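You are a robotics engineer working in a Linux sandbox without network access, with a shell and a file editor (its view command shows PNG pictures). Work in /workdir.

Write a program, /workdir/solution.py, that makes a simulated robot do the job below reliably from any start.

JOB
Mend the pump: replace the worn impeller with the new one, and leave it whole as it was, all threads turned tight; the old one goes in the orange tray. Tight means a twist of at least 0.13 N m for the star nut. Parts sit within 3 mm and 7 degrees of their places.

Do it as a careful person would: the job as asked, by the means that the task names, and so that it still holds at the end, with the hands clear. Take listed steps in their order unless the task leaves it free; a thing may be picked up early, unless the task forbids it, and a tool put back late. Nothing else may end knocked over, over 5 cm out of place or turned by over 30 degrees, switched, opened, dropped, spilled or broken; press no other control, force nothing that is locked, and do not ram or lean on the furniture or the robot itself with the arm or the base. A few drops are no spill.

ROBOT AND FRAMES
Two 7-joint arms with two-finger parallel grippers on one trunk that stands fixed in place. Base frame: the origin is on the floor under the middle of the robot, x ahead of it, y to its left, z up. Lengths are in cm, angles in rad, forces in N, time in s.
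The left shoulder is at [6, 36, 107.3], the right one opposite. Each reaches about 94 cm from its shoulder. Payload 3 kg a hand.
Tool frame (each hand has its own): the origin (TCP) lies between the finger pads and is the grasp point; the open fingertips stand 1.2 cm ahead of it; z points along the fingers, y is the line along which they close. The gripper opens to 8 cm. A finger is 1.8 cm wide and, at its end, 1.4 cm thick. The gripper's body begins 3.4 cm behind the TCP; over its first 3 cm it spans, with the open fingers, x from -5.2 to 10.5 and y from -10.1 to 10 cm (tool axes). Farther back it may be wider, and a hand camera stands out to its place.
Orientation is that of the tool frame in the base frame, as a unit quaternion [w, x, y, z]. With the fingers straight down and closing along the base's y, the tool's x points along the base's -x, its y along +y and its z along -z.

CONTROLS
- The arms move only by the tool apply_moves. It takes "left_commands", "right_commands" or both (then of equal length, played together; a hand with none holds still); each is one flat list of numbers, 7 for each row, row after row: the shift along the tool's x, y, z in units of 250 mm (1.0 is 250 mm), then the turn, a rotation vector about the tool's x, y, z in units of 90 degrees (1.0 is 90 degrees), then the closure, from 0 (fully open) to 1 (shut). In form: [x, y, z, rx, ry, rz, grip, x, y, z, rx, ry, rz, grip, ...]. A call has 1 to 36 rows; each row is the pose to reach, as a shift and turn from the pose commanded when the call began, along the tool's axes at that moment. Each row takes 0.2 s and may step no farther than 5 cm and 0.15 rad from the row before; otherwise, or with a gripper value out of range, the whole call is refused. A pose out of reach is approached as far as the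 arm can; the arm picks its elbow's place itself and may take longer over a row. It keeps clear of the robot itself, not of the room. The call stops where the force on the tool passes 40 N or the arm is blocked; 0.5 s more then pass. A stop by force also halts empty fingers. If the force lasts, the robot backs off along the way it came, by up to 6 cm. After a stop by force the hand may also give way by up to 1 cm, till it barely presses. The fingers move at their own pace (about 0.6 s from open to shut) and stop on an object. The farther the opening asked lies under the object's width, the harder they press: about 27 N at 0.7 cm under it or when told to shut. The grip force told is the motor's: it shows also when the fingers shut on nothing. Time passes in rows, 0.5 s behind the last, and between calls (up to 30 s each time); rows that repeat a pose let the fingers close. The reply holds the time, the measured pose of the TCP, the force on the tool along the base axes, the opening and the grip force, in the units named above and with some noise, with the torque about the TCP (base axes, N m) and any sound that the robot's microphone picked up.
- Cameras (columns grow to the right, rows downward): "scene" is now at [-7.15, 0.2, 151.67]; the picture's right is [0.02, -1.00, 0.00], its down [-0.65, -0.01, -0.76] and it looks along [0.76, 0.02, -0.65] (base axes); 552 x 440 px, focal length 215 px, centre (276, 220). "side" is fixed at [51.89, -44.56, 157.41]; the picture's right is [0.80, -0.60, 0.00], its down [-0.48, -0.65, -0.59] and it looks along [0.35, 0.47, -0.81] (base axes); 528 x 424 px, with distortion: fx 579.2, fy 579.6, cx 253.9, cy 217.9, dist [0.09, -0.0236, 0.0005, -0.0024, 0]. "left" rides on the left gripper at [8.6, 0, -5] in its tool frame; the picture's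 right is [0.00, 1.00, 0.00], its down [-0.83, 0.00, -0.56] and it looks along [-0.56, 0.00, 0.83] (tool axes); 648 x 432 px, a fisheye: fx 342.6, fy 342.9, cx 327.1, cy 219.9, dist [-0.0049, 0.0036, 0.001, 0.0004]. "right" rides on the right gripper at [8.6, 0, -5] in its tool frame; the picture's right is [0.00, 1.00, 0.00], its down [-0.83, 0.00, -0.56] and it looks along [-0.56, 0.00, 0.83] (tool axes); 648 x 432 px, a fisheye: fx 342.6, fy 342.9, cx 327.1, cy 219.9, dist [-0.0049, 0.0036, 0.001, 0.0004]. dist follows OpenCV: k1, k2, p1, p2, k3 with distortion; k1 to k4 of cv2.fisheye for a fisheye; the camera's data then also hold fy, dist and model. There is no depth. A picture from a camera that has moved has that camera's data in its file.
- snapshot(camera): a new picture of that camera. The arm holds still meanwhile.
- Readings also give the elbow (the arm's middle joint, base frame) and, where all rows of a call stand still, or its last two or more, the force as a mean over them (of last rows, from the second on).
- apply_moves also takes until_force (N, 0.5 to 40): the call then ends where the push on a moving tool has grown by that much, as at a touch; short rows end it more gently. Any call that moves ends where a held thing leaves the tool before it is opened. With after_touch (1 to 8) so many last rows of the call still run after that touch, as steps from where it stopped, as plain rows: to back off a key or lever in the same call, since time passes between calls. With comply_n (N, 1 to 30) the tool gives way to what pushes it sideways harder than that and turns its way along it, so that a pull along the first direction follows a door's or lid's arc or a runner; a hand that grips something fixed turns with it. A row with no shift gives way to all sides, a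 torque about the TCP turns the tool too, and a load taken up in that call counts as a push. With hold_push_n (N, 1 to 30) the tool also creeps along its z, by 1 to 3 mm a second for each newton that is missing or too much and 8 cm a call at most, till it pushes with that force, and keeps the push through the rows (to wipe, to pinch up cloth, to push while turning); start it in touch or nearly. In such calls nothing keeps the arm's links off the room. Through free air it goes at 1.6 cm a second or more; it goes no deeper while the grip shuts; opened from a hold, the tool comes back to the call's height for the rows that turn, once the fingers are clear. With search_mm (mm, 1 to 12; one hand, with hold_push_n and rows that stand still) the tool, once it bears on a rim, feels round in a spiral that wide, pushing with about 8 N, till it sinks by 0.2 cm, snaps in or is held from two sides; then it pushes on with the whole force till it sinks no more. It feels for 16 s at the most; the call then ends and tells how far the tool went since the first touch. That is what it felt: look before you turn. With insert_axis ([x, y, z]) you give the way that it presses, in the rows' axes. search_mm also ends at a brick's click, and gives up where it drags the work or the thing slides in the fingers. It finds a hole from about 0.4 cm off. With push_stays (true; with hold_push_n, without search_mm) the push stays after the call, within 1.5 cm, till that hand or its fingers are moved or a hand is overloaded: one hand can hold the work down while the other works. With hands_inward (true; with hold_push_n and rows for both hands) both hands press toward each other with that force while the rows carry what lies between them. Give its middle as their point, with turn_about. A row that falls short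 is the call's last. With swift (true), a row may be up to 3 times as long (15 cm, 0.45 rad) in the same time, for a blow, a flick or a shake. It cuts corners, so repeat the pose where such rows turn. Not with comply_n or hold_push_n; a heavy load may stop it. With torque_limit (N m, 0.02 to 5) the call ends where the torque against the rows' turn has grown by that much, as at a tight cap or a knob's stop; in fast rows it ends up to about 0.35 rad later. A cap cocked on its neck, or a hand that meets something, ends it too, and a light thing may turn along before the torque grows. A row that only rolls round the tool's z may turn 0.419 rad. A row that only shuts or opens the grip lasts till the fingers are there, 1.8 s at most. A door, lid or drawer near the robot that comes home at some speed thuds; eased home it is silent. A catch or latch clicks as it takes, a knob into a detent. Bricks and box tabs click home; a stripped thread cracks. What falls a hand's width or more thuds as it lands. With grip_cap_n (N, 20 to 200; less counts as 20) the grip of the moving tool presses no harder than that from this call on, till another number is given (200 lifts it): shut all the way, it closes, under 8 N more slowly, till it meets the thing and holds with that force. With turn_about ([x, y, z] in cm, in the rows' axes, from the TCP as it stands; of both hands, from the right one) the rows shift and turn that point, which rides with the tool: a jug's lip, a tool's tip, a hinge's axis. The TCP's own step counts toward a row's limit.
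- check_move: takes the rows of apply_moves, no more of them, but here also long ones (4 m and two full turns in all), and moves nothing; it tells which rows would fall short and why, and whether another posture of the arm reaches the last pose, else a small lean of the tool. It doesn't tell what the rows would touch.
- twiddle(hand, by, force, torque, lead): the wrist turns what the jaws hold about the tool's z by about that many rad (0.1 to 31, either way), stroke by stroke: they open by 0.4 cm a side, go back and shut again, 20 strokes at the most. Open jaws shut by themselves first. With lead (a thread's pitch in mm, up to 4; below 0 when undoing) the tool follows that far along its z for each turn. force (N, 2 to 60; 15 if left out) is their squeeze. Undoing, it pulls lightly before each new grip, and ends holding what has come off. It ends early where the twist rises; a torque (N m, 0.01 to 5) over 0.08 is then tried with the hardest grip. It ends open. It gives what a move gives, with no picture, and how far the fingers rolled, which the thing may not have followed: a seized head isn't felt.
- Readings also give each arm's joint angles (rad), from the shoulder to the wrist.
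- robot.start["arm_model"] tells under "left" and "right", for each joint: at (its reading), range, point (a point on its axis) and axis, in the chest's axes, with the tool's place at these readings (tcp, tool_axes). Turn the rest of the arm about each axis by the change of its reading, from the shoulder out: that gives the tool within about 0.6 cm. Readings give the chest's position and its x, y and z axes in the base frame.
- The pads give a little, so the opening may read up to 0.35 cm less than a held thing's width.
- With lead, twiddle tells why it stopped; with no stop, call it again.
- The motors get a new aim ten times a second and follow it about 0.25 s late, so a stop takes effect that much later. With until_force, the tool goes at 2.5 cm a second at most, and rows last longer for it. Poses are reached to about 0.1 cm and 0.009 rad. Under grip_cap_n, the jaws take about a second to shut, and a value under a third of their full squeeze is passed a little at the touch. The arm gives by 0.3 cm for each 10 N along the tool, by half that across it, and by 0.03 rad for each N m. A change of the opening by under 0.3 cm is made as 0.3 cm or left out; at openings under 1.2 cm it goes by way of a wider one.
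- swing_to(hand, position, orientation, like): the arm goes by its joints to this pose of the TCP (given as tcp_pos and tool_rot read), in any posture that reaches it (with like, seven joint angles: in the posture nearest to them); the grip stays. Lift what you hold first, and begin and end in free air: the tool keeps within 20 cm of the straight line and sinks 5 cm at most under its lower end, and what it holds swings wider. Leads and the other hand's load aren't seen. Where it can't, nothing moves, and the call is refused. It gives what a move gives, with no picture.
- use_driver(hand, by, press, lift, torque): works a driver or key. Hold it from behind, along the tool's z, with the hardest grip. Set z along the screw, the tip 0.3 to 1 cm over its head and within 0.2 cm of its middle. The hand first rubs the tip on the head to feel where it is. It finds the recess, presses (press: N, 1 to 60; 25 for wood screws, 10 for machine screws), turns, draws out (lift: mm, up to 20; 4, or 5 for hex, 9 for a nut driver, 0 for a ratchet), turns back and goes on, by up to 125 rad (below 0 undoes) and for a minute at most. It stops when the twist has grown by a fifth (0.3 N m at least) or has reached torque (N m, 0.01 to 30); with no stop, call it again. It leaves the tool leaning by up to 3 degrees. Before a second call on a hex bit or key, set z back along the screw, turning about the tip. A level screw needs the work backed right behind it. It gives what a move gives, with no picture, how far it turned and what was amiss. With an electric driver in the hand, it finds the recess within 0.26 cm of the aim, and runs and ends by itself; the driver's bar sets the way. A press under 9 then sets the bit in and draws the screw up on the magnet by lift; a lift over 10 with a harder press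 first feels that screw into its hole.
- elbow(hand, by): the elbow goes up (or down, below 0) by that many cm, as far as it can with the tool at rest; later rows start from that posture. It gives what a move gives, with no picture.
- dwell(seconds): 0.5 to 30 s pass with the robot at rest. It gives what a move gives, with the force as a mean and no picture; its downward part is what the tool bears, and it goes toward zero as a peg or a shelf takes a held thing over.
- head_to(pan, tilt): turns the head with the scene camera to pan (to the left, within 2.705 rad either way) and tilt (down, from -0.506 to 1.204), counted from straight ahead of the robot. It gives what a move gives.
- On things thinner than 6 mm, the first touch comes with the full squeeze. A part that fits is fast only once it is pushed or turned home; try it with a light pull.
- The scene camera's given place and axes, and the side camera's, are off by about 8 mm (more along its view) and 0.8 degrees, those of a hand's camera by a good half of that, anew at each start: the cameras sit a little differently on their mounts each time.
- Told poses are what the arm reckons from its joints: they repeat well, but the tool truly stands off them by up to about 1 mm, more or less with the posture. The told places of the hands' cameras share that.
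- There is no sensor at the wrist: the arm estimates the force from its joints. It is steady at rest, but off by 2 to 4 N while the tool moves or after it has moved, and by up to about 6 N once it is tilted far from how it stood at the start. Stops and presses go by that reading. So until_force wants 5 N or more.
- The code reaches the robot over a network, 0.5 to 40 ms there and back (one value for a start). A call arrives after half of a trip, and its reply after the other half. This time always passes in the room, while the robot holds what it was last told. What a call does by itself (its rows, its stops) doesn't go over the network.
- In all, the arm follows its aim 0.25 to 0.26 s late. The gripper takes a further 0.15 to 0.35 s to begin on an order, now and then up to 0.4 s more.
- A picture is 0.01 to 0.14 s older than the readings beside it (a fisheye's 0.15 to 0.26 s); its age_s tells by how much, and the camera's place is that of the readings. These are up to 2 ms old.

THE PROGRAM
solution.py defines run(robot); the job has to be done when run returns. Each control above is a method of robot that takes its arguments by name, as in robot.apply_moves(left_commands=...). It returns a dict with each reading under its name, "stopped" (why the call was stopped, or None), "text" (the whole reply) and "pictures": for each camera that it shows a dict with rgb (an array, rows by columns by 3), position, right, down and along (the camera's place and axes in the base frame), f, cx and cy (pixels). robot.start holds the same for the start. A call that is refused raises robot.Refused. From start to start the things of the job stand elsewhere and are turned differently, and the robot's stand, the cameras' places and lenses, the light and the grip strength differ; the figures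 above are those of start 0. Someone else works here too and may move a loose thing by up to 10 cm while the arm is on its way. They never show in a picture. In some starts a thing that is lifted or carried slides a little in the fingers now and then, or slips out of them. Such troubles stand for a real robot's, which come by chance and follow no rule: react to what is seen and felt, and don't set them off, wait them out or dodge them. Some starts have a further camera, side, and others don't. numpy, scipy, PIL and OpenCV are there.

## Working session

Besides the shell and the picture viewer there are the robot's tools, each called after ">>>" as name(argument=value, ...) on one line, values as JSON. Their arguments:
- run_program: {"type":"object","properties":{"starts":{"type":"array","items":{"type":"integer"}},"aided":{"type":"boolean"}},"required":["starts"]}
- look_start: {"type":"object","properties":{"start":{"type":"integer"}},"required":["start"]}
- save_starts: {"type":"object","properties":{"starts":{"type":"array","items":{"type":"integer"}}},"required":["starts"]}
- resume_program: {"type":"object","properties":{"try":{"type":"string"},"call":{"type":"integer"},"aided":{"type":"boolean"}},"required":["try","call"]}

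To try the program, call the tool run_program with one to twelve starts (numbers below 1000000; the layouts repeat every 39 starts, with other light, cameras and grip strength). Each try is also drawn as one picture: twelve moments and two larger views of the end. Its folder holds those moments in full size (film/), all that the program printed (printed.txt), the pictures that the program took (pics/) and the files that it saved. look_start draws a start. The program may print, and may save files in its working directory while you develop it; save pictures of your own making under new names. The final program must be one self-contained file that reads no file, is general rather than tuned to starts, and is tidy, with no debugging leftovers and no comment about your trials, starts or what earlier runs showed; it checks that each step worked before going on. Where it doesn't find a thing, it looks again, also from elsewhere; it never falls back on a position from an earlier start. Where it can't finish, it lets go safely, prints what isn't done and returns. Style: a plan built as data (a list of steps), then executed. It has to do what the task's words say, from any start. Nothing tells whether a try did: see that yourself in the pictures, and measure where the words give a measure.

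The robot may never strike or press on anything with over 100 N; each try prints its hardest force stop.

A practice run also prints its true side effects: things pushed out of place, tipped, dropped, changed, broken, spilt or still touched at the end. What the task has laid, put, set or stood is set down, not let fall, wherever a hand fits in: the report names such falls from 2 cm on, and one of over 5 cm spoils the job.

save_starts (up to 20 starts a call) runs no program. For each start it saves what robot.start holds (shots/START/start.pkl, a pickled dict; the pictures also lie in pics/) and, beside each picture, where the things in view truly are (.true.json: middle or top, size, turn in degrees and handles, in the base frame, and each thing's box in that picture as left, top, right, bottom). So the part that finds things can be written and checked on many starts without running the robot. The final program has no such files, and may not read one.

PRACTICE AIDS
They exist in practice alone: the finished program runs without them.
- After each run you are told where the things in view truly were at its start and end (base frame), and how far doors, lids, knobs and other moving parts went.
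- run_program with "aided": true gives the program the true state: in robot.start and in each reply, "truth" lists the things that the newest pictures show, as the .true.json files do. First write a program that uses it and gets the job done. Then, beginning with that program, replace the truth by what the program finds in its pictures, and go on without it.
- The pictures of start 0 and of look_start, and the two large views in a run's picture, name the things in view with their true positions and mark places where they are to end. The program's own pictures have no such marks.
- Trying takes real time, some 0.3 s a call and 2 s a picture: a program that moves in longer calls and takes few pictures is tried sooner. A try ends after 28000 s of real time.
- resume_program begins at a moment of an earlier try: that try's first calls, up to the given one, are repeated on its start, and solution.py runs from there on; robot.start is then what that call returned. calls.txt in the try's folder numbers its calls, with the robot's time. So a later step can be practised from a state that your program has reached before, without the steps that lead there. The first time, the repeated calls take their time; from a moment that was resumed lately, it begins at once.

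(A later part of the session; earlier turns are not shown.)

```bash
cd /workdir; cat dev/src/c_view.py dev/src/d_bench.py
```

```text
# ------------------------------------------------------------------ vision

class View:
    """A picture, the camera that took it, and the pixels that are covered in it."""

    def __init__(self, picture, mount=np.eye(4)):
        axes = np.column_stack([picture[key] for key in ("right", "down", "along")])
        self.told = pose(picture["position"], spin(rotvec(axes)))
        self.camera = self.told @ mount
        self.rgb = picture["rgb"].astype(np.float32)
        self.size = np.array(self.rgb.shape[1::-1])
        self.focal = np.array([picture["f"], picture.get("fy", picture["f"])])
        self.middle = np.array([picture["cx"], picture["cy"]])
        self.fisheye = picture.get("model") == "fisheye"
        self.bend = np.r_[picture["dist"][::-1], 1.0] if self.fisheye else None
        self.grid = np.dstack(np.meshgrid(*map(np.arange, self.size)))
        self.covered = np.linalg.norm(self.grid - self.middle, axis=2) > 0.52 * self.size[0]
        soft = cv2.GaussianBlur(self.rgb, (0, 0), 1.0) + 4
        red, green, blue = np.moveaxis(np.log(soft), 2, 0)
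        self.tints = np.dstack([red - green, blue - green, np.log(soft.mean(axis=2))])

    def lens(self, points):
        """Pixels of points given in the camera's frame."""
        off = np.maximum(np.hypot(points[..., 0], points[..., 1]), 1e-9)
        angle = np.arctan2(off, points[..., 2])
        if self.fisheye:
            radius = angle * np.polyval(self.bend, angle ** 2)
        else:
            radius = np.tan(np.minimum(angle, 1.5))
        return points[..., :2] * (radius / off)[..., None] * self.focal + self.middle

    def pixels(self, points):
        return self.lens(apply(invert(self.camera), points))

    def ground(self, pixels, height):
        """Where the rays through pixels meet a level plane."""
        flat = (np.asarray(pixels, float) - self.middle) / self.focal
        radius = np.maximum(np.linalg.norm(flat, axis=-1, keepdims=True), 1e-9)
        angle = radius / np.polyval(self.bend, radius ** 2) if self.fisheye else np.arctan(radius)
        rays = np.concatenate([flat / radius * np.sin(angle), np.cos(angle)], axis=-1)
        rays = rays @ self.camera[:3, :3].T
        eye = self.camera[:3, 3]
        return eye + rays * (height - eye[2]) / np.minimum(rays[..., 2:], -0.02)

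    def silhouette(self, shape):
        mask = np.zeros(self.rgb.shape[:2], np.uint8)
        for prism in shape:
            corners = np.round(self.pixels(hull([prism])) * 8).astype(np.int32)
            cv2.fillConvexPoly(mask, cv2.convexHull(corners), 1, shift=3)
        return mask.astype(bool)

    def without(self, mask):
        """The same view with more of it covered."""
        view = copy.copy(self)
        view.covered = self.covered | mask
        return view

    def behind(self, shape, margin=4):
        return self.without(grown(self.silhouette(shape), margin))

    def past(self, others, shape):
        """The same view, covered by those of the other prisms that stand in front of a shape."""
        points, eye = hull(shape), self.camera[:3, 3]
        return self.behind([prism for prism in others if hidden([prism], points, eye).any()], 2)

    def clear(self, pixels, margin=4):
        """Which pixels lie in the picture and are not covered."""
        inside = ((pixels >= margin) & (pixels < self.size - 1 - margin)).all(axis=-1)
        column, row = np.clip(np.round(pixels), 0, self.size - 1).astype(int).T
        return inside & ~self.covered[row, column]

    def shows(self, shape):
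        """The share of a shape that is in sight."""
        return self.clear(self.pixels(skin(shape))).mean()

    def marks(self, colour):
        """The clear pixels whose tints lie within a colour's bounds."""
        mask = sum(cv2.inRange(self.tints, *np.array(bounds, float).T) // 255 for bounds in colour)
        return (cv2.morphologyEx(mask, cv2.MORPH_OPEN, np.ones((3, 3))) > 0) & ~self.covered

    def bears_out(self, marks, shape, others):
        """The shares of a shape that are in sight, past the others, and of those that are marked."""
        points, eye = skin(shape), self.camera[:3, 3]
        points = points[~hidden(shape, points, eye)]
        pixels = self.pixels(0.75 * points + 0.25 * points.mean(axis=0))
        in_sight = self.clear(pixels) & ~hidden(others, points, eye)
        column, row = np.round(pixels[in_sight]).astype(int).T
        return in_sight.mean(), marks[row, column].sum() / max(len(row), 12)

    def balance(self, board):
        """Count the tints (log of red/green, blue/green and brightness) from the board's.

        board marks the pixels that look toward it; it is the least red thing there.
        """
        tints = self.tints[board & ~self.covered]
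        if len(tints):
            teal = tints[:, 0] < np.percentile(tints[:, 0], 20) + 0.1
            self.tints = self.tints - np.median(tints[teal], axis=0)

    def tones(self):
        """The picture as brightness and two stressed colour differences."""
        red, green, blue = np.moveaxis(cv2.GaussianBlur(self.rgb, (0, 0), 0.6), 2, 0)
        return np.stack([(red + green + blue) / 3, red - green, 0.7 * (green - blue)])


def best(found):
    """Of tuples that begin with a score, the one that scores highest."""
    return max(found, key=lambda scored: scored[0])


def grown(mask, by):
    return cv2.dilate(mask.astype(np.uint8), np.ones((2 * by + 1,) * 2, np.uint8)).astype(bool)


def blobs(mask, least=20):
    """The connected patches of a mask, largest first."""
    count, labels, stats, _ = cv2.connectedComponentsWithStats(mask.astype(np.uint8))
    areas = stats[:, cv2.CC_STAT_AREA]
    order = sorted(range(1, count), key=lambda label: -areas[label])
    return [labels == label for label in order[:8] if areas[label] >= least]


def centroid(mask):
    moments = cv2.moments(mask.astype(np.uint8))
    return np.array([moments["m10"], moments["m01"]]) / moments["m00"]


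def find_board(view, level):
    """The blue-green job board as a flat prism, or None if it is not all in the picture."""
    for redness in (-0.1, -0.05, -0.15, 0.0):
        for blob in blobs(view.marks([((-0.7, redness), (-0.2, 0.25), (2.7, 9))]), 1000):
            points = view.ground(view.grid[blob], level)[:, :2].astype(np.float32)
            middle, size, angle = cv2.minAreaRect(points)
            if 25 < min(size) < 35 and 58 < max(size) < 74:
                yaw = radians(angle + 90 * (size[0] > size[1]))
                return Prism(-1, 0, half=np.sort(size) / 2,
                             frame=upright((*middle, level), wrap(2 * yaw) / 2))
    return None


def settle(view, marks, shape, frame):
    """Slide a shape over the marked pixels; gives how well it covers them, and where."""
    height = hull(placed(shape, frame))[:, 2].mean()
    for _ in range(4):
        inner = view.silhouette(placed(shape, frame)) & ~view.covered
        near = grown(inner, 2 + int(0.25 * math.sqrt(inner.sum()))) & marks
        if not near.any():
            return 0.0, frame
        here, there = view.ground([centroid(inner), centroid(near)], height)
        frame = shifted(frame, there - here)
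        if np.linalg.norm(there - here) < 0.1:
            break
    return (inner & near).sum() / (inner | near).sum(), frame


def explain(view, marks, blob, kind, height):
    """The pose, standing at that height, in which a kind best explains a blob."""
    middle = hull(kind.shape)[:, 2].mean()
    foot = view.ground(centroid(blob), height + middle) - middle * UP
    expected = view.silhouette(placed(kind.shape, pose(foot))).sum()
    if not 0.3 * expected < blob.sum() < 3 * expected:
        return 0.0, None
    return best(settle(view, marks, kind.shape, upright(foot, yaw)) for yaw in kind.yaws())


class Sighting:
    """A shape's edges as matched in one view. Poses here are in the camera's frame."""

    def __init__(self, view, shape):
        self.view, self.shape, self.tones = view, shape, view.tones()

    def outline(self, frame):
        eye = invert(frame)[:3, 3]
        spacing = 2.5 * np.linalg.norm(eye) / self.view.focal[0]
        lines = [prism.edges(eye, spacing) for prism in self.shape if prism.drawn]
        points, tangents = map(np.vstack, zip(*lines))
        pixels = self.view.lens(apply(frame, points))
        run = self.view.lens(apply(frame, points + 0.01 * tangents)) - pixels
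        run /= np.maximum(np.linalg.norm(run, axis=1, keepdims=True), 1e-9)
        keep = self.view.clear(pixels) & ~hidden(self.shape, points, eye)
        self.points, self.normals = points[keep], run[keep] @ [[0, 1], [-1, 0]]
        return pixels[keep]

    def slide(self, pixels, reach):
        """The shift of the whole outline that best lines it up with the picture's edges."""
        rows, columns = np.gradient(self.tones, axis=(1, 2))
        slope = columns + 1j * rows
        field = (slope ** 2).sum(axis=0) / ((np.abs(slope) ** 2).sum(axis=0) + 9)
        field = cv2.GaussianBlur(np.dstack([field.real, field.imag]), (0, 0), 1.2)
        field = np.pad(field, ((reach, reach), (reach, reach), (0, 0)))
        twice = (self.normals @ [1, 1j]) ** 2
        score = np.zeros((2 * reach + 1,) * 2)
        for (column, row), way in zip(np.round(pixels).astype(int), twice):
            patch = field[row:row + 2 * reach + 1, column:column + 2 * reach + 1]
            score += patch[..., 0] * way.real + patch[..., 1] * way.imag
        return np.array(np.unravel_index(score.argmax(), score.shape))[::-1] - reach

    def match(self, frame, reach, slide=0):
        """Look across each outline point for the picture's edge."""
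        pixels = self.outline(frame)
        if slide:
            pixels = pixels + self.slide(pixels, slide)
        offsets = np.arange(-reach - 1.5, reach + 1.75, 0.5)
        across = pixels[:, None] + offsets[:, None] * self.normals[:, None]
        run = (self.normals @ [[0, 1], [-1, 0]])[:, None]
        grid = np.stack([across - 1.2 * run, across, across + 1.2 * run])
        profile = np.stack([map_coordinates(tone, [grid[..., 1], grid[..., 0]], order=1,
                                            mode="nearest").mean(axis=0) for tone in self.tones])
        step = np.linalg.norm(profile[..., 4:] - profile[..., :-4], axis=0)
        left, centre, right = step[:, :-2], step[:, 1:-1], step[:, 2:]
        offsets = offsets[3:-3]
        merit = (centre >= left) * (centre > right) * centre / (centre + 12)
        merit = merit * np.exp(-(offsets / reach) ** 2) * (centre > 3.5)
        peak = np.arange(len(pixels)), merit.argmax(axis=1)
        curve = np.minimum(left - 2 * centre + right, -1e-6)[peak]
        found = offsets[peak[1]] + np.clip(0.25 * (left - right)[peak] / curve, -0.3, 0.3)
        self.targets = pixels + found[:, None] * self.normals
        self.weights = (merit[peak] > 0) * (centre / (centre + 8))[peak]

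    def misses(self, frame):
        return ((self.view.lens(apply(frame, self.points)) - self.targets) * self.normals).sum(1)

    def share(self, frame):
        """The share of the outline that lies on an edge of the picture."""
        pixels_per_cm = self.view.focal[0] / np.linalg.norm(apply(frame, self.points), axis=1)
        near = np.abs(self.misses(frame)) < np.maximum(0.035 * pixels_per_cm, 1.2)
        return (near & (self.weights > 0)).sum() / max(len(self.points), 20)


def fit(sightings, frames, spread, slide=0):
    """Find the numbers x for which frames(x) lays each shape on its picture's edges.

    spread is how far each number may be expected from 0. Returns x and, for each
    sighting, the share of its outline that was found.
    """
    spread = np.asarray(spread, float)
    x = np.zeros(len(spread))

    def misses(at):
        return np.concatenate([s.misses(f) for s, f in zip(sightings, frames(at))])

    for stage, reach in enumerate((5, 4, 2.5, 2)):
        for sighting, frame in zip(sightings, frames(x)):
            sighting.match(frame, reach, slide * (stage == 0))
        strength = np.concatenate([s.weights for s in sightings])
        for scale in [30] * bool(slide and stage == 0) + [reach / 2, reach / 3, reach / 3]:
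            now = misses(x)
            slope = np.column_stack([(misses(x + 1e-4 * unit) - now) / 1e-4
                                     for unit in np.eye(len(x))])
            weight = 0.3 * strength / (1 + (now / scale) ** 2) ** 2
            x -= np.linalg.solve(slope.T * weight @ slope + np.diag(spread ** -2.0),
                                 slope.T * weight @ now + x / spread ** 2)
    return x, [sighting.share(frame) for sighting, frame in zip(sightings, frames(x))]


def fit_standing(view, shape, guesses, spread, slide=0):
    """Refine where a shape stands (x, y, z, yaw), from guess after guess until it fits well.

    Gives the best share found, and the pose.
    """
    sighting, fits = Sighting(view, shape), []
    for guess in guesses:
        def moved(x):
            return turned(shifted(guess, x[:3]), x[3])

        x, (share,) = fit([sighting], lambda x: [invert(view.camera) @ moved(x)], spread, slide)
        fits.append((share, moved(x)))
        if share > 0.75:
            break
    return best(fits)


def is_shadow(view, shape, frame):
    """Whether a dark patch lacks the edges that a shape standing there would have."""
    return fit_standing(view, shape, [frame], (0.5, 0.5, 0.001, 1e-4))[0] < 0.33


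def swivelled(frame, degrees=(0, 3, -3, 6, -6, 9, -9, 13, -13)):
    return [turned(frame, radians(angle)) for angle in degrees]


def fit_mount(sightings, mount, frame, unsure):
    """Refine a hand camera's mount together with the pose of a shape seen in several views.

    unsure is how far that pose may be off. Gives the share found, the mount and the pose.
    """
    def moved(x):
        return nudged(mount, x[:6]), turned(shifted(frame, (x[6], x[7], 0)), x[8])

    def frames(x):
        camera, shape = moved(x)
        return [invert(sighting.view.told @ camera) @ shifted(shape, slack)
                for sighting, slack in zip(sightings, x[9:].reshape(-1, 3))]

    spread = [0.4, 0.4, 0.7] + [0.01] * 3 + [unsure, unsure, 0.05 * unsure]
    for slide in (35, 8, 8, 8, 8):
        x, shares = fit(sightings, frames, spread + [0.03] * 3 * len(sightings), slide)
        mount, frame = moved(x)
        if np.linalg.norm(x[:3]) < 0.05:
            break
    return np.mean(shares), mount, frame


# ------------------------------------------------- what is known of the bench

class Bench:
    """The board, the pump and the things on them, as last seen."""

    def __init__(self):
        self.level = 75.0
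        self.board = None
        self.pump = None
        self.things = []
        self.lost = []

    def where(self, thing):
        return self.pump @ thing.frame if thing.slot else thing.frame

    def solid(self, thing):
        return placed(thing.kind.shape, self.where(thing))

    def solids(self, things):
        return [prism for thing in things for prism in self.solid(thing)]

    def in_slot(self, slot):
        return next((thing for thing in self.things if thing.slot is slot), None)

    def loose(self, kind):
        return [thing for thing in self.things if thing.kind is kind and not thing.slot]

    def pump_shape(self, but=None):
        """The motor and all that is fitted to it, in the pump's frame."""
        fitted = [thing for thing in self.things if thing.slot and thing is not but]
        return MOTOR + [prism for thing in fitted for prism in placed(thing.kind.shape, thing.frame)]

    def in_tray(self, frame):
        return any(distance(self.solid(tray), (*frame[:2, 3], self.level + 1)) < 0
                   for tray in self.loose(TRAY))

    def floor(self, frame):
        """The height at which a thing stands there: on the board or in the tray."""
        return self.level + 0.4 * self.in_tray(frame)

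    def missing(self, held=None):
        """The kinds of which a thing is not accounted for."""
        return [kind for kind in KINDS
                if sum(thing.kind is kind for thing in self.things) + (kind is held) < kind.count]

    def on_board(self, view):
        """Balance the view's tints on the board; gives it with only the near board left clear."""
        ground, eye = view.ground(view.grid, self.level), view.camera[:3, 3]
        board = self.board.outside(ground)[0] < -0.6
        view.balance(board)
        return view.without(~board | (np.linalg.norm(ground - eye, axis=2) > 2.6 * (eye[2] - self.level)))

    def find_pump(self, view):
        """Find the whole pump by its housing; True if it is in the view."""
        board = self.on_board(view)
        marks = board.marks(HOUSING.colour)
        found = [explain(board, marks, blob, HOUSING, self.level + FLANGE) for blob in blobs(marks)]
        score, frame = best([(0, None), *found])
        if score < 0.45:
            return False
        self.things = [Thing(slot.kinds[-1], slot.seat, slot) for slot in SLOTS]
        share, self.pump = fit_standing(view, self.pump_shape(), swivelled(frame, (0, -120, 120)),
                                        (1, 1, 0.01, 0.2), slide=8)
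        return share > 0.35

    def refit_pump(self, view):
        """Follow the pump: it may shift on the board, and the arm's reckoning errs a little."""
        shape = self.pump_shape()
        share, frame = fit_standing(view, shape, [self.pump], (0.15, 0.15, 0.12, 0.01), slide=6)
        if share < 0.5:
            share, frame = fit_standing(view, shape, swivelled(self.pump), (1, 1, 0.12, 0.1), 30)
        if share < 0.5:
            raise Trouble("the pump does not look as it should")
        self.pump = frame

    def in_its_slot(self, view, kind, slot):
        """The part that a view shows in a slot, as it sits there, or None."""
        known = self.in_slot(slot)
        expected, least = (known.lift(), 0.25) if known else (0.0, 0.5)
        others = placed(self.pump_shape(but=known), self.pump)
        seat, marks = self.pump @ slot.seat, view.marks(kind.colour)
        lifts = sorted(np.arange(0, slot.pin + 0.1, 0.25), key=lambda lift: abs(lift - expected))
        guesses = [raised(seat, lift) for lift in lifts]
        guesses = [guess for guess in guesses
                   if view.bears_out(marks, placed(kind.shape, guess), others)[1] > least]
        if not guesses:
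            return None
        share, frame = fit_standing(view, kind.shape, guesses, (0.04, 0.04, 0.3, 0.005))
        frame = raised(seat, frame[2, 3] - seat[2, 3])
        if kind.period and share < 0.6:
            share, frame = fit_standing(view, kind.shape, swivelled(guesses[0]), (1, 1, 0.4, 0.2), 30)
        return Thing(kind, invert(self.pump) @ frame, slot) if share > 0.25 else None

    def on_its_spot(self, view, thing):
        """The pose in which a close view shows a loose thing about where it was, or None."""
        kind = thing.kind
        view = view.past(placed(self.pump_shape(), self.pump), self.solid(thing))
        score, guess = settle(view, view.marks(kind.colour), kind.shape, thing.frame)
        guess = guess if score > 0.7 else thing.frame
        guesses, swivel = (swivelled(guess), 0.2) if kind.period else ([guess], 1e-4)
        share, frame = best(fit_standing(view, kind.shape, guesses, (0.5, 0.5, 0.001, swivel), slide)
                            for slide in (0, 14))
        return frame if share > (0.15 if kind is TRAY else 0.35) else None

    def locate(self, view, thing):
        """Measure a thing's pose in a close view; one that is not found there is lost.

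        If other views have since shown a lost thing in the very same place, they are trusted.
        """
        kind, frame = thing.kind, None
        if thing.slot:
            with suppress(Trouble):
                self.refit_pump(view)
                seen = self.in_its_slot(view, kind, thing.slot)
                frame = seen and seen.frame
        else:
            frame = self.on_its_spot(view, thing)
        if frame is not None and thing in self.things:
            thing.frame = frame
        elif not any(lost.kind is kind and apart(self.where(lost), self.where(thing)) < 0.5
                     for lost in self.lost):
            self.lost.append(thing)
            self.forget(thing)
            raise Trouble(f"the {kind.name} is not as it should be")
        elif thing not in self.things:
            self.things.append(thing)

    def forget(self, thing):
        self.things = [other for other in self.things if other is not thing]

    def update(self, view, held=None):
        """Bring the list of loose things up to date with a view."""
        view = self.on_board(view).behind(placed(self.pump_shape(), self.pump), 6)
        for kind in KINDS:
            count = kind.count - sum(thing.kind is kind for thing in self.things if thing.slot)
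            seen, unseen = self.spot(view, kind)
            others = [thing for thing in self.things if thing.slot or thing.kind is not kind]
            self.things = others + (seen + unseen)[:count - (kind is held)]
            if kind is not TRAY:
                view = view.behind(self.solids(seen), 2)

    def spot(self, view, kind):
        """Things of a kind that a view shows, and known ones that are out of its sight."""
        seen, unseen = [], []
        marks = view.marks(kind.colour)
        for thing in self.loose(kind):
            others = [other for other in self.things if other is not thing
                      and not (other.kind is TRAY and self.in_tray(thing.frame))]
            in_sight, marked = view.bears_out(marks, self.solid(thing), self.solids(others))
            if in_sight < 0.6:
                unseen.append(thing)
            elif marked > 0.4:
                seen.append(thing)
        marks &= ~grown(view.silhouette(self.solids(seen + unseen)), 3)
        found = [explain(view, marks, blob, kind, self.level) for blob in blobs(marks)]
        for score, frame in sorted(found, key=lambda pair: -pair[0]):
            if score > 0.55 and view.shows(placed(kind.shape, frame)) > 0.6:
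                if kind is not TRAY:
                    frame[2, 3] = self.floor(frame)
                if kind is not NUT or not is_shadow(view, kind.shape, frame):
                    seen.append(Thing(kind, frame))
        return seen, unseen

    def obstacles(self, but=None):
        """Points on all that stands on the board."""
        others = self.solids(thing for thing in self.things if thing is not but)
        return skin(placed(MOTOR, self.pump) + others)

    def room(self, solid, points, below):
        """How far a solid keeps from the points, other than those well below it.

        There is no room in the board, nor behind it, where the leaflet stands.
        """
        corners = hull(solid)
        lowest = corners[:, 2].min()
        behind = apply(self.board.back, corners)[:, 0].max() - self.board.half[0]
        if lowest < self.level + 0.1 or behind > 6:
            return 0.0
        return distance(solid, points[points[:, 2] > lowest - below]).min(initial=9.0)

    def free_spots(self, kind, hands):
        """Places on the board in easy reach of the hands, near the pump and away from the tray."""
        steps = [np.arange(-half, half, 1.5) for half in self.board.half]
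        spots = apply(self.board.frame, [(x, y, 0) for x, y in itertools.product(*steps)])
        spots[:, 2] = self.level
        facing = upright((0, 0, 0), heading(self.pump))
        feet = spots[:, None] + hull(placed(kind.shape, facing))[::5]
        free = self.board.outside(feet)[0].max(axis=1) < -2.5
        for points, margin in ((self.obstacles(), 3), (skin(placed(MOTOR, self.pump)), 5.5)):
            gaps, _ = KDTree(points[:, :2]).query(feet[..., :2], distance_upper_bound=margin)
            free &= gaps.min(axis=1) > margin
        by_leaning, costs = 3.0 * (len(hands) - 1), []
        for spot in (shifted(facing, spot) for spot in spots[free]):
            stretch = max(hand.overreach(downward(spot[:3, 3])) for hand in hands)
            aside = sum(apart(spot, tray.frame) for tray in self.loose(TRAY))
            if stretch < by_leaning:
                costs.append((apart(spot, self.pump) - 0.5 * aside + max(stretch + 8, 0), spot))
        return [spot for _, spot in sorted(costs, key=lambda pair: pair[0])[:24:2]]

    def tray_spots(self):
        """Places for an impeller in the tray, its middle first."""
        offsets = sorted(itertools.product((0, -2.3, 2.3), (0, -1.3, 1.3)), key=np.linalg.norm)
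        return [tray.frame @ pose((x, y, 0.4)) for tray in self.loose(TRAY) for x, y in offsets]
```

```bash
cd /workdir; cat dev/src/e_hand.py dev/src/f_plan.py
```

```text
# ------------------------------------------------------------------- a hand

class Hand:
    """One arm with its gripper and camera."""

    def __init__(self, robot, side):
        self.robot, self.side = robot, side
        start = robot.start
        self.shoulder = (np.array(start["arm_model"][side]["point"][0]) @ start["chest axes"]
                         + start["chest position"])
        self.outward = 1 if side == "left" else -1
        self.rest = downward(self.shoulder + (39, 2 * self.outward, -2))
        self.heard = ""
        self.read(start)
        self.eye = apply(invert(self.tool), start["pictures"][side]["position"])
        self.opening = self.gap
        self.mount, self.calibrated = np.eye(4), False
        self.load, self.firm = None, True

    def read(self, reply):
        position, (w, x, y, z), self.gap, (_, _, self.upthrust), (_, _, self.twist) = (
            reply[f"{self.side}_{key}"]
            for key in ("tcp_pos", "tool_rot", "finger_gap", "force", "torque"))
        self.tool = pose(position, Rotation.from_quat((x, y, z, w)).as_matrix())
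        self.stopped = reply["stopped"]
        self.heard += "".join(line for line in reply["text"].splitlines() if line.startswith("heard"))

    def bearing(self, frame):
        """The heading from the shoulder to a pose."""
        x, y, _ = frame[:3, 3] - self.shoulder
        return math.atan2(y, x)

    def middle_roll(self, frame):
        """The tool's heading there with the wrist in the middle of its range."""
        return self.bearing(frame) - self.outward * radians(45)

    def roll(self, tool):
        """The tool's heading, counted the way the wrist can go."""
        middle = self.middle_roll(tool)
        return middle + wrap(heading(tool) - middle)

    def overreach(self, tool):
        """How much too far the wrist would be from the shoulder."""
        axis = tool[:3, 2]
        wrist = tool[:3, 3] - 20.7 * axis - self.shoulder
        along = wrist @ axis
        return math.hypot(np.linalg.norm(wrist - along * axis) - 8.8, along) - 70.8

    def reaches(self, tool, spare=0.0):
        return (self.overreach(tool) < -spare
                and abs(self.roll(tool) - self.middle_roll(tool)) < radians(145))

    def within_reach(self, tool):
        """The pose, drawn toward the shoulder as far as it has to be."""
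        bearing = self.bearing(tool)
        excess = max(self.overreach(tool) - 0.3, 0)
        return shifted(tool, -excess * np.array([math.cos(bearing), math.sin(bearing), 0]))

    def holds(self, kind):
        return self.opening == 0 and kind.width - 0.45 < self.gap < kind.width + 0.35

    def shape(self):
        """All that moves with the tool, with room for empty fingers to open."""
        if self.load:
            return hand_shape(self.load.kind.width) + placed(self.load.kind.shape, self.load.frame)
        return [box((-1.1, 1.1), (-6.4, 6.4), (-3.4, 1.2))] + hand_shape(0)[4:]

    def line(self, start, goal, step):
        """Tool poses at most a step apart from start to goal."""
        first, last = self.roll(start), self.roll(goal)
        lean = turned(start, -first)[:3, :3]
        change = rotvec(lean.T @ turned(goal, -last)[:3, :3])
        way = goal[:3, 3] - start[:3, 3]
        count = 1 + int(max(np.linalg.norm(way) / step,
                            (abs(last - first) + np.linalg.norm(change)) / 0.13))
        return [self.within_reach(turned(pose(start[:3, 3] + part * way, lean @ spin(part * change)),
                                         first + part * (last - first)))
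                for part in np.arange(1, count + 1) / count]

    def play(self, rows, **options):
        """Run rows of (pose from the tool as it stands, opening); False if they were stopped."""
        numbers = [[*step[:3, 3] / 25, *rotvec(step[:3, :3]) / radians(90), 1 - min(opening, 8) / 8]
                   for step, opening in rows]
        commands = {f"{self.side}_commands": np.ravel(numbers).tolist()}
        self.read(self.robot.apply_moves(**commands, **options))
        self.opening = rows[-1][1]
        if self.load and not self.holds(self.load.kind):
            name, self.load = self.load.kind.name, None
            raise Trouble(f"the {name} has slipped out of the fingers")
        return not self.stopped

    def follow(self, path, **options):
        """Go through tool poses; False if it was stopped."""
        return all(self.play([(invert(self.tool) @ tool, self.opening) for tool in path[at:at + 20]],
                             **options) for at in range(0, len(path), 20))

    def move(self, *goals):
        """Go through free air by straight lines, and come to rest."""
        step = 1.0 if self.load else 3.5
        path = sum((self.line(*leg, step) for leg in zip((self.tool, *goals), goals)), [])
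        for _ in range(2):
            if not self.follow(path + [goals[-1]] * 2):
                raise Trouble(f"the {self.side} hand was stopped: {self.stopped}")
            if np.linalg.norm(self.tool[:3, 3] - goals[-1][:3, 3]) < 0.5:
                return
            path = self.line(self.tool, goals[-1], step)
        raise Trouble(f"the {self.side} hand fell short")

    def feel(self, goal, step, force=6):
        """Go straight toward a pose until something resists; gives the way that is left."""
        self.follow(self.line(self.tool, goal, step), until_force=force)
        return np.linalg.norm(goal[:3, 3] - self.tool[:3, 3])

    def jaws(self, opening):
        self.play([(np.eye(4), opening)])

    def turn(self, angle, count):
        """Steps that turn the tool about the upright line through its TCP."""
        axis = UP @ self.tool[:3, :3]
        return [pose(rotation=spin(axis * angle * part / count)) for part in range(count + 1)]

    def look(self):
        picture = self.robot.snapshot(camera=self.side)["pictures"][self.side]
        fingers = placed(hand_shape(round(self.gap, 1))[:4], self.tool)
        return View(picture, self.mount).behind(fingers, 5)


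# -------------------------------------------------- choosing poses and routes

HOVER = 4.0
PLAY = 0.9
STROKE_OPENING = 2.45
NOTCH = radians(6)
YAWS = np.radians(np.arange(-180, 180, 10))
PITCHES = np.radians((0, 11, -11, 22, -22, 27, -33))

# A grip is a pitch and the least room that the hand must keep from other things.
GRIPS = [(pitch, 0.25) for pitch in PITCHES]
CRAMPED_GRIPS = [(STEEP, 0.25)] + [(pitch, 0.05) for pitch in (STEEP, *PITCHES)]


def ranked(bench, hand, tools, kind, but=None, spare=0.0, least=0.25):
    """Those of the tool poses that the hand can take, the roomiest and easiest first."""
    tools = [tool for tool in tools if hand.reaches(tool, spare)]
    if not tools:
        return []
    points, shape = bench.obstacles(but), hand_shape(kind.width + PLAY, tip=0.9)
    rooms = [bench.room(placed(shape, tool), points, 0.15) for tool in tools]
    merits = [(min(room, 1.2) - 0.25 * abs(hand.roll(tool) - hand.bearing(tool))
               - 0.15 * abs(hand.roll(tool) - hand.roll(hand.tool)), tool)
              for room, tool in zip(rooms, tools) if room > least]
    return [tool for _, tool in sorted(merits, key=lambda pair: -pair[0])]


def underfoot(load, tip):
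    """The level frame, in the tool's, on which a held part stands when tipped by an angle."""
    frame = pose(load.frame[:3, 3], spin((0, tip, 0)) @ load.frame[:3, :3])
    lowest = hull(placed(load.kind.shape, invert(frame) @ load.frame))[:, 2].min()
    return frame @ pose((0, 0, min(lowest, 0)))


def placing(bench, hand, load, targets, but=None, spare=0.0):
    """The best tool pose that stands a held part on the first target where it can, or None."""
    for tip, target in itertools.product(load.kind.tips, targets):
        hold = invert(underfoot(load, tip))
        turns = [0] if load.kind.period else YAWS - heading(target @ hold)
        tools = [turned(target, turn) @ hold for turn in turns]
        for tool in ranked(bench, hand, tools, load.kind, but, spare):
            return tool
    return None


def picking(bench, hand, thing, targets, grips=GRIPS):
    """The least leaning grasp that sees a thing and can take it to a target, or None.

    Some reach and some tipping are kept in reserve for when the target is seen from close by.
    """
    kind, frame = thing.kind, bench.where(thing)
    others = placed(bench.pump_shape(but=thing), bench.pump)
    top = apply(frame, [(0, 0, kind.ledge + 1.6)])
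    for pitch, least in grips:
        tools = [grasp(kind, frame, yaw, pitch) for yaw in YAWS]
        tools = [tool for tool in ranked(bench, hand, tools, kind, thing, least=least)
                 if not hidden(others, top, apply(raised(tool, HOVER), hand.eye))[0]]
        wary = replace(kind, tips=[tip for tip in kind.tips if abs(tip) <= abs(pitch)])
        for tool in tools if kind.period else tools[:1]:
            load = Thing(wary, invert(tool) @ frame)
            if placing(bench, hand, load, targets, thing, spare=0.3) is not None:
                return tool
    return None


def stroke(bench, hand, nut, way):
    """The tool pose where a wide stroke on a nut ends, and the turn back to its start.

    way is 1 to undo the nut and -1 to do it up.
    """
    frame = raised(bench.pump @ nut.slot.seat, 0.15)
    points, shape = bench.obstacles(nut), hand_shape(STROKE_OPENING)
    yaws = (round(hand.middle_roll(frame) / NOTCH) + np.arange(-24, 25)) * NOTCH
    strokes = []
    for pitch in PITCHES[:6]:
        tools = [grasp(NUT, frame, yaw, pitch) for yaw in yaws[::-way]]
        free = [hand.reaches(tool) and bench.room(placed(shape, tool), points, 0.15) > 0.2
                for tool in tools]
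        for last, tool in enumerate(tools):
            notches = len(list(itertools.takewhile(bool, free[last:last + 17]))) - 1
            merit = notches - 4 * abs(pitch) - 0.2 * abs(hand.roll(tool) - hand.roll(hand.tool))
            strokes.append((merit, notches, tool))
        if max(notches for _, notches, _ in strokes) >= 14:
            break
    _, notches, tool = best(strokes)
    if notches < 10:
        raise Trouble("there is no room to turn the nut")
    return tool, -way * notches * NOTCH


def route(bench, hand, goal):
    """The two poses between which the hand crosses, as low as is safe, to a goal."""
    points, shape = bench.obstacles(), hand.shape()
    lowest = bench.level + (0 if hand.load else 7)
    for height in np.arange(lowest, bench.level + 32, 1.0):
        start, end = (raised(tool, max(height - tool[2, 3], 0)) for tool in (hand.tool, goal))
        if all(bench.room(placed(shape, tool), points, 0.7) > 0.7
               for tool in [start, end] + hand.line(start, end, 1.5)):
            return start, end
    raise Trouble("there is no way past the things on the board")
```

```bash
cd /workdir; cat dev/src/g_job.py
```

```text
# ------------------------------------------------------------------ the work

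TIGHT, TWIST_MARGIN = 0.13, 0.05
RIDDEN = 0.11


class Job:
    """The steps of the job. Each looks at how things stand, so that it can be repeated."""

    def __init__(self, robot):
        self.robot = robot
        self.bench = Bench()
        self.hands = self.left, self.right = Hand(robot, "left"), Hand(robot, "right")

    # Getting about and looking.

    def travel(self, hand, goal, opening=None):
        start, end = route(self.bench, hand, goal)
        if opening is None or abs(opening - hand.opening) < 0.1:
            hand.move(start, end, goal)
            return
        if start[2, 3] > hand.tool[2, 3] + 0.1:
            hand.move(start)
        hand.opening = opening
        hand.move(end, goal)
        hand.jaws(opening)

    def use(self, hand):
        """Get the other hand out of the way, and this one's camera ready."""
        for other in self.hands:
            if other is not hand and apart(other.tool, other.rest) > 2:
                self.travel(other, raised(other.tool, max(self.bench.level + 16 - other.tool[2, 3], 0)))
                self.travel(other, other.rest)
        if not hand.calibrated:
            self.calibrate(hand)

    def look(self, hand):
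        """Take a picture and note what it shows of the loose things and of the hand's load."""
        view = hand.look()
        if hand.load:
            self.measure_load(hand, view)
            view = view.behind(placed(hand.load.kind.shape, hand.tool @ hand.load.frame), 8)
        self.bench.update(view, hand.load and hand.load.kind)
        return view

    def measure_load(self, hand, view):
        load = hand.load

        def moved(x):
            return pose(x[:3], spin(x[3:])) @ load.frame

        x, (share,) = fit([Sighting(view, load.kind.shape)],
                          lambda x: [invert(view.camera) @ hand.tool @ moved(x)],
                          (0.1, 0.05, 0.12, 0.003, 0.01, 0.03), slide=14)
        hand.firm = hand.firm and share > 0.3 and abs(x[0]) < 0.2 and -0.3 < x[2] < 0.5
        if hand.firm:
            load.frame = moved(x)

    def approach(self, hand, choose, height, seen=lambda view: None, opening=None):
        """Hover over the tool pose that choose gives, until a look from there bears it out."""
        tool = choose()
        for looks_left in (3, 2, 1, 0):
            if tool is None:
                raise Trouble("the hand has no way to get there")
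            self.travel(hand, raised(tool, height), opening)
            if looks_left:
                seen(self.look(hand))
                tool, before = choose(), tool
                if tool is not None and apart(tool, before) < 0.7 and np.allclose(
                        tool[:3, :3], before[:3, :3], atol=0.25):
                    hand.move(raised(tool, height))
                    break
        return tool

    def overview(self, hand, offset=(0, 0), yaw=0.0, height=31):
        return hand.within_reach(downward(
            apply(self.bench.board.frame, (offset[0] - 2.5, offset[1], height)), yaw))

    def round_the_pump(self, hand):
        """Tool poses that show the pump from three sides."""
        above = self.bench.pump[:3, 3] + 9.3 * UP
        middle = hand.middle_roll(self.bench.pump)
        return [hand.within_reach(downward(above, middle + hand.outward * radians(turn))
                                  @ pose((0, aside, 0)))
                for turn, aside in ((95, -2.5), (-5, 3.5), (-105, -2.5))]

    # Finding things.

    def find_board(self):
        views = [View(self.robot.start["pictures"][name]) for name in ("left", "right", "scene")]
        pans = [0.0, 0.5, -0.5]
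        while views or pans:
            if not views:
                self.robot.head_to(pan=pans.pop(0), tilt=0.7)
                views = [View(self.robot.snapshot(camera="scene")["pictures"]["scene"])]
            self.bench.board = find_board(views.pop(0), self.bench.level)
            if self.bench.board:
                self.right.move(self.right.rest)
                return
        raise Trouble("the job board is not to be seen")

    def find_pump(self):
        bench, hand = self.bench, self.left
        for offset in ((0, 0), (-4, 10), (-4, -10)):
            hand.move(self.overview(hand, offset))
            view = hand.look()
            bench.board = find_board(view, bench.level) or bench.board
            if bench.find_pump(copy.copy(view)):
                bench.update(view)
                return
        bench.pump = None
        raise Trouble("the pump is not to be seen")

    def touch_board(self):
        """Feel the board's height with the shut fingers."""
        bench, hand = self.bench, self.left
        tool = self.approach(hand, lambda: placing(
            bench, hand, Thing(KEEPER, invert(grasp(KEEPER, pose(), 0, 0))),
            bench.free_spots(KEEPER, [hand])), 6, opening=0)
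        if hand.feel(raised(tool, -5), 0.1) < 0.3:
            raise Trouble("the fingers do not meet the board")
        touch = hand.tool
        hand.move(raised(touch, 0.6))
        if hand.feel(raised(touch, -0.8), 0.1) < 0.3:
            raise Trouble("the fingers do not meet the board again")
        rise = hand.tool[2, 3] - 1.2 - bench.level
        bench.level += rise
        bench.pump = raised(bench.pump, rise)
        for thing in bench.things:
            thing.frame = raised(thing.frame, 0 if thing.slot else rise)

    def calibrate(self, hand):
        """Find how the hand's camera sits on its mount, and with the first hand the pump's pose."""
        bench, sightings = self.bench, []
        for tool in self.round_the_pump(hand)[::-1] + [self.overview(hand)]:
            self.travel(hand, tool, opening=8)
            sightings.append(Sighting(hand.look(), bench.pump_shape()))
        unsure, fits = 0.03 if self.left.calibrated else 1.0, []
        for depth in (0, 1.3, -1.3):
            fits.append(fit_mount(sightings, pose((0, 0, depth)), bench.pump, unsure))
            if fits[-1][0] > 0.66:
                break
        share, mount, pump = best(fits)
        if share < 0.52:
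            raise Trouble("the pictures of the pump do not agree")
        if not self.left.calibrated:
            bench.things = [thing for thing in bench.things if thing.slot]
        hand.mount, hand.calibrated, bench.pump = mount, True, pump

    def take_stock(self):
        """Look from one place after another until every thing is accounted for."""
        bench, hand = self.bench, self.left
        self.use(hand)
        lookouts = [self.overview(hand), *self.round_the_pump(hand)]
        lookouts += [self.overview(hand, (x, y), radians(yaw), 18)
                     for x, y, yaw in ((2, 18, 0), (8, 8, -150), (8, -8, -150), (2, -16, 0))]
        for tool in lookouts:
            self.travel(hand, tool, opening=8)
            view = self.look(hand)
            for slot, kind in itertools.product(SLOTS, bench.missing()):
                if kind in slot.kinds and kind in bench.missing() and not bench.in_slot(slot) \
                        and tool[2, 3] < bench.level + 15:
                    bench.things += filter(None, [bench.in_its_slot(view, kind, slot)])
            if not bench.missing():
                return
        raise Trouble(f"the {bench.missing()[0].name} is not to be seen")

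    def find(self, kind):
        """The loose thing of a kind that is nearest to the pump."""
        if not self.bench.loose(kind):
            raise Trouble(f"the {kind.name} is not on the board")
        return min(self.bench.loose(kind), key=lambda thing: apart(thing.frame, self.bench.pump))

    # Handling parts.

    def pick(self, hand, thing, targets, grips=GRIPS):
        """Grasp a thing in a way that suits the targets, and lift it clear."""
        bench, kind = self.bench, thing.kind
        self.use(hand)
        tool = self.approach(hand, lambda: picking(bench, hand, thing, targets, grips), HOVER,
                             lambda view: bench.locate(view, thing), kind.width + PLAY)
        if hand.feel(tool, 0.5, force=8) > 0.25:
            raise Trouble(f"the fingers met something above the {kind.name}")
        hand.move(tool)
        self.grip(hand, thing)
        frame = invert(hand.tool) @ bench.where(thing)
        frame[1, 3] = 0
        if thing.slot:
            self.pull_off(hand, thing)
        bench.things.remove(thing)
        hand.load, hand.firm = Thing(kind, frame), True
        hand.move(raised(hand.tool, 0 if thing.slot else 1.5))

    def grip(self, hand, thing):
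        hand.jaws(0)
        if not hand.holds(thing.kind):
            self.bench.forget(thing)
            raise Trouble(f"the fingers missed the {thing.kind.name}")

    def pull_off(self, hand, thing):
        """Draw a part off its shaft or studs, and back down if the pump's weight comes with it."""
        start, unloaded = hand.tool, hand.upthrust
        for height in (1.0, thing.slot.pin + 0.8):
            if hand.feel(raised(start, height), 0.3, force=14) > 0.4 or hand.upthrust < unloaded - 7.5:
                hand.feel(start, 0.3, force=14)
                raise Trouble(f"the {thing.kind.name} does not come off")

    def fetch(self, thing, targets):
        """Pick a thing up with a hand that can take it to a target; gives that hand."""
        for _ in range(3):
            for hand in self.hands:
                if picking(self.bench, hand, thing, targets) is not None:
                    self.pick(hand, thing, targets)
                    return hand
            thing = self.make_room(thing)
        raise Trouble(f"neither hand can take the {thing.kind.name} there")

    def make_room(self, thing):
        """Move a thing to where both hands get at it, or else a neighbour out of its way."""
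        bench = self.bench
        neighbours = [other for other in bench.things
                      if other is not thing and not other.slot and not bench.in_tray(other.frame)]
        neighbours.sort(key=lambda other: apart(other.frame, bench.where(thing)))
        for moved, grips, hand in itertools.product([thing, *neighbours[:2]],
                                                    (GRIPS, CRAMPED_GRIPS), self.hands):
            def spots():
                return bench.free_spots(moved.kind, self.hands) or bench.free_spots(moved.kind, [hand])

            if picking(bench, hand, moved, spots(), grips) is not None:
                self.pick(hand, moved, spots(), grips)
                parked = self.set_down(hand, spots)
                return parked if moved is thing else thing
        raise Trouble(f"neither hand gets at the {thing.kind.name}")

    def let_go(self, hand, thing):
        """Open the fingers round what they hold, which is now this thing, and look at it."""
        hand.load = None
        self.bench.things.append(thing)
        hand.jaws(thing.kind.width + PLAY)
        hand.move(raised(hand.tool, HOVER))
        view = self.look(hand)
        if thing.slot or not self.bench.in_tray(thing.frame):
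            self.bench.locate(view, thing)
        return thing

    def set_down(self, hand, spots, seen=lambda view: None):
        """Stand the hand's load on the best of the places that spots gives."""
        bench, load = self.bench, hand.load
        tool = self.approach(hand, lambda: placing(bench, hand, load, spots()), 3, seen)
        if hand.feel(raised(tool, 0.5), 0.5) < 0.15:
            hand.feel(raised(tool, -1), 0.15)
        if hand.tool[2, 3] > tool[2, 3] + 0.9:
            raise Trouble(f"the {load.kind.name} does not come to stand")
        frame = hand.tool @ load.frame
        return self.let_go(hand, Thing(load.kind, upright((*frame[:2, 3], bench.floor(frame)),
                                                         heading(frame))))

    def park(self, hand):
        kind = hand.load.kind
        self.set_down(hand, lambda: self.bench.free_spots(kind, [hand]))

    def insert(self, hand, slot):
        """Slide the hand's load onto its shaft or studs, and push it home if it snaps in."""
        bench, load = self.bench, hand.load
        hand.heard = ""
        for search_mm in (2, 3, 4):
            tool = self.approach(hand, lambda: placing(bench, hand, load, [bench.pump @ slot.seat]),
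                                 slot.pin + 1, bench.refit_pump)
            if not hand.firm:
                raise Trouble(f"the {load.kind.name} has slid in the fingers")
            home = raised(tool, slot.thread)
            entered = self.sink(hand, home, search_mm)
            if entered and slot.snaps:
                hand.feel(raised(home, -1.4), 0.1, force=23)
                if "snap" not in hand.heard:
                    hand.feel(raised(home, -1.4), 0.1, force=30)
            if "snap" in hand.heard if slot.snaps else entered:
                return self.let_go(hand, Thing(load.kind, raised(slot.seat, slot.thread), slot))
        raise Trouble(f"the {load.kind.name} does not go on")

    def sink(self, hand, home, search_mm):
        """Lower the load, and feel round for the hole if it bears too soon; True if it went in."""
        for force in (6, 8):
            if hand.tool[2, 3] > home[2, 3] + 0.2:
                hand.feel(raised(home, -0.4), 0.2, force)
        touch = hand.tool[2, 3]
        if touch > home[2, 3] + 0.2:
            hand.play([(np.eye(4), 0)] * 2, hold_push_n=6, search_mm=search_mm,
                      insert_axis=(-UP @ hand.tool[:3, :3]).tolist())
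        return hand.tool[2, 3] < max(home[2, 3] + 0.25, touch - 0.3) and apart(hand.tool, home) < 0.42

    def reach_nut(self, nut, way):
        """Bring the open fingers round a nut on its stud; gives the stroke that turns it."""
        bench, hand = self.bench, self.left
        self.use(hand)
        self.approach(hand, lambda: stroke(bench, hand, nut, way)[0], HOVER,
                      lambda view: bench.locate(view, nut), NUT.width + PLAY)
        tool, back = stroke(bench, hand, nut, way)
        hand.jaws(STROKE_OPENING)
        hand.move(raised(tool, 2.5))
        if hand.feel(tool, 0.4, force=8) > 0.25:
            raise Trouble("the fingers met something above the nut")
        return tool, back

    def spin_nut(self, tool, back, turns, **options):
        """Turn the nut by quick strokes until they are stopped; gives the turns that are left."""
        hand = self.left
        while turns > 0:
            hand.move(tool)
            steps = hand.turn(back, 4)
            rows = ([(step, STROKE_OPENING) for step in steps[1:]]
                    + [(step, 1.2) for step in steps[::-1]] + [(steps[0], STROKE_OPENING)])
            if not hand.play(rows * 3, swift=True, **options):
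                hand.jaws(STROKE_OPENING)
                break
            turns -= 3 * abs(back) / math.tau
        return turns

    def wring(self, nut, tool, back):
        """Turn a nut on by one slow stroke with the hardest grip; gives the twist that it bore.

        The arm's sense of twist is coarse, so it counts only if the nut stood still as well:
        the fingers then ride over its lobes, and their gap swings.
        """
        hand = self.left
        hand.move(turned(tool, back))
        step = hand.turn(-NOTCH, 1)[1]
        hand.play([(step, STROKE_OPENING)])
        idle = hand.twist
        self.grip(hand, nut)
        peak, swing = hand.twist, 0.0
        for _ in range(round(back / NOTCH) - 1):
            gap = hand.gap
            went_on = hand.play([(step, 0)])
            peak, swing = max(peak, hand.twist), swing + abs(hand.gap - gap)
            if not went_on or (swing > RIDDEN and peak - idle > TIGHT + 2 * TWIST_MARGIN):
                break
        hand.jaws(STROKE_OPENING)
        return peak - (idle + hand.twist) / 2 if swing > RIDDEN else 0.0

    def turn_down(self, nut):
        """Do a nut up until it is tight."""
        tool, back = self.reach_nut(nut, -1)
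        thread = nut.slot.thread
        turns = thread / THREAD_PITCH if nut.lift() > thread / 2 else 0
        for _ in range(12):
            turns = max(self.spin_nut(tool, back, turns, torque_limit=0.3), 0.5)
            twist = self.wring(nut, tool, back)
            if twist >= TIGHT + TWIST_MARGIN:
                break
        else:
            raise Trouble("the nut does not come to bear")
        nut.frame = nut.slot.seat
        self.left.move(raised(self.left.tool, HOVER))
        self.bench.locate(self.look(self.left), nut)
        if not nut.is_on():
            raise Trouble("the nut has not gone down")
        print(f"  it bears a twist of {twist:.2f} N m")

    # The steps.

    def unscrew(self, nut):
        tool, back = self.reach_nut(nut, 1)
        thread = nut.slot.thread
        turns = thread / THREAD_PITCH + 0.6 if nut.lift() < thread / 2 else 2
        if self.spin_nut(tool, back, turns) > 0:
            raise Trouble(f"the nut does not turn: {self.left.stopped}")
        nut.frame = raised(nut.slot.seat, thread)

    def take_off(self, slot):
        thing = self.bench.in_slot(slot)
        if thing:
            if slot.thread:
                self.unscrew(thing)
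            self.park(self.fetch(thing, self.bench.free_spots(thing.kind, [self.left])))

    def discard(self):
        bench = self.bench
        worn = next((thing for thing in bench.things if thing.kind is WORN), None) or self.find(WORN)
        tray = self.find(TRAY)
        if worn.slot or not bench.in_tray(worn.frame):
            self.set_down(self.fetch(worn, bench.tray_spots()), bench.tray_spots,
                          lambda view: bench.locate(view, tray))
        if not bench.in_tray(self.find(WORN).frame):
            raise Trouble("the worn impeller is not in the tray")

    def put_on(self, slot):
        bench, lift = self.bench, slot.thread + 0.25
        thing = bench.in_slot(slot)
        if not (thing and thing.is_on(lift)):
            thing = thing or self.find(slot.kinds[0])
            if not self.insert(self.fetch(thing, [bench.pump @ slot.seat]), slot).is_on(lift):
                raise Trouble(f"the {thing.kind.name} is not home")

    def screw_on(self, slot):
        """Put a nut on its stud, unless it is there, and do it up."""
        self.put_on(slot)
        self.turn_down(self.bench.in_slot(slot))

    def check(self):
        """See that the housing and the nuts sit home, and the worn impeller is in the tray."""
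        bench, hand = self.bench, self.left
        self.take_stock()
        self.discard()
        self.use(hand)
        self.travel(hand, self.round_the_pump(hand)[0], opening=8)
        view = self.look(hand)
        for slot in (HOUSING_SLOT, *NUT_SLOTS):
            thing = bench.in_slot(slot)
            if thing:
                bench.locate(view, thing)
            if not (thing and thing.is_on()):
                raise Trouble(f"the {slot.kinds[0].name} does not sit home")

    def free_hands(self):
        """Open fingers that squeeze something in place, and set down what is carried."""
        for hand in self.hands:
            if hand.load:
                self.park(hand)
            elif hand.gap > hand.opening + 0.3:
                hand.jaws(hand.gap + 0.5)

    def recover(self):
        self.free_hands()
        if self.left.calibrated:
            self.take_stock()

    def withdraw(self):
        """Take the hands away; a load with no better place is set down right where it is."""
        with suppress(Trouble):
            self.free_hands()
        for hand in self.hands:
            if hand.load:
                hand.load = None
                hand.feel(raised(hand.tool, self.bench.level - hand.tool[2, 3]), 0.2)
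                hand.jaws(hand.gap + PLAY)
        for hand in self.hands:
            if self.bench.pump is not None:
                self.travel(hand, raised(hand.tool, max(self.bench.level + 16 - hand.tool[2, 3], 0)))
            hand.move(hand.rest)


# ------------------------------------------------------------------ the plan

ATTEMPTS = 8
NUTS = list(enumerate(NUT_SLOTS, 1))
PLAN = [
    ("find the job board", Job.find_board),
    ("find the pump", Job.find_pump),
    ("feel the board's height", Job.touch_board),
    ("find the loose things", Job.take_stock),
    *[(f"take off star nut {number}", Job.take_off, slot) for number, slot in NUTS],
    ("take off the housing", Job.take_off, HOUSING_SLOT),
    ("pull off the keeper", Job.take_off, KEEPER_SLOT),
    ("put the worn impeller in the tray", Job.discard),
    ("put on the new impeller", Job.put_on, IMPELLER_SLOT),
    ("press on the keeper", Job.put_on, KEEPER_SLOT),
    ("put on the housing", Job.put_on, HOUSING_SLOT),
    *[(f"screw on star nut {number}", Job.screw_on, slot) for number, slot in NUTS],
    *[(f"go over star nut {number} again", Job.screw_on, slot) for number, slot in NUTS],
    ("check the work", Job.check),
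]


def attempt(robot, action, *arguments):
    """Run an action; True if it went without trouble."""
    try:
        action(*arguments)
        return True
    except (Trouble, robot.Refused, ArithmeticError, ValueError) as trouble:
        print(f"  trouble: {trouble}")
        return False


def run(robot):
    job = Job(robot)
    for index, (title, step, *arguments) in enumerate(PLAN):
        print(title)
        for failed in range(ATTEMPTS):
            if (not failed or attempt(robot, job.recover)) and attempt(robot, step, job, *arguments):
                break
        else:
            print("Not done:", "; ".join(title for title, *_ in PLAN[index:]))
            break
    attempt(robot, job.withdraw)
```

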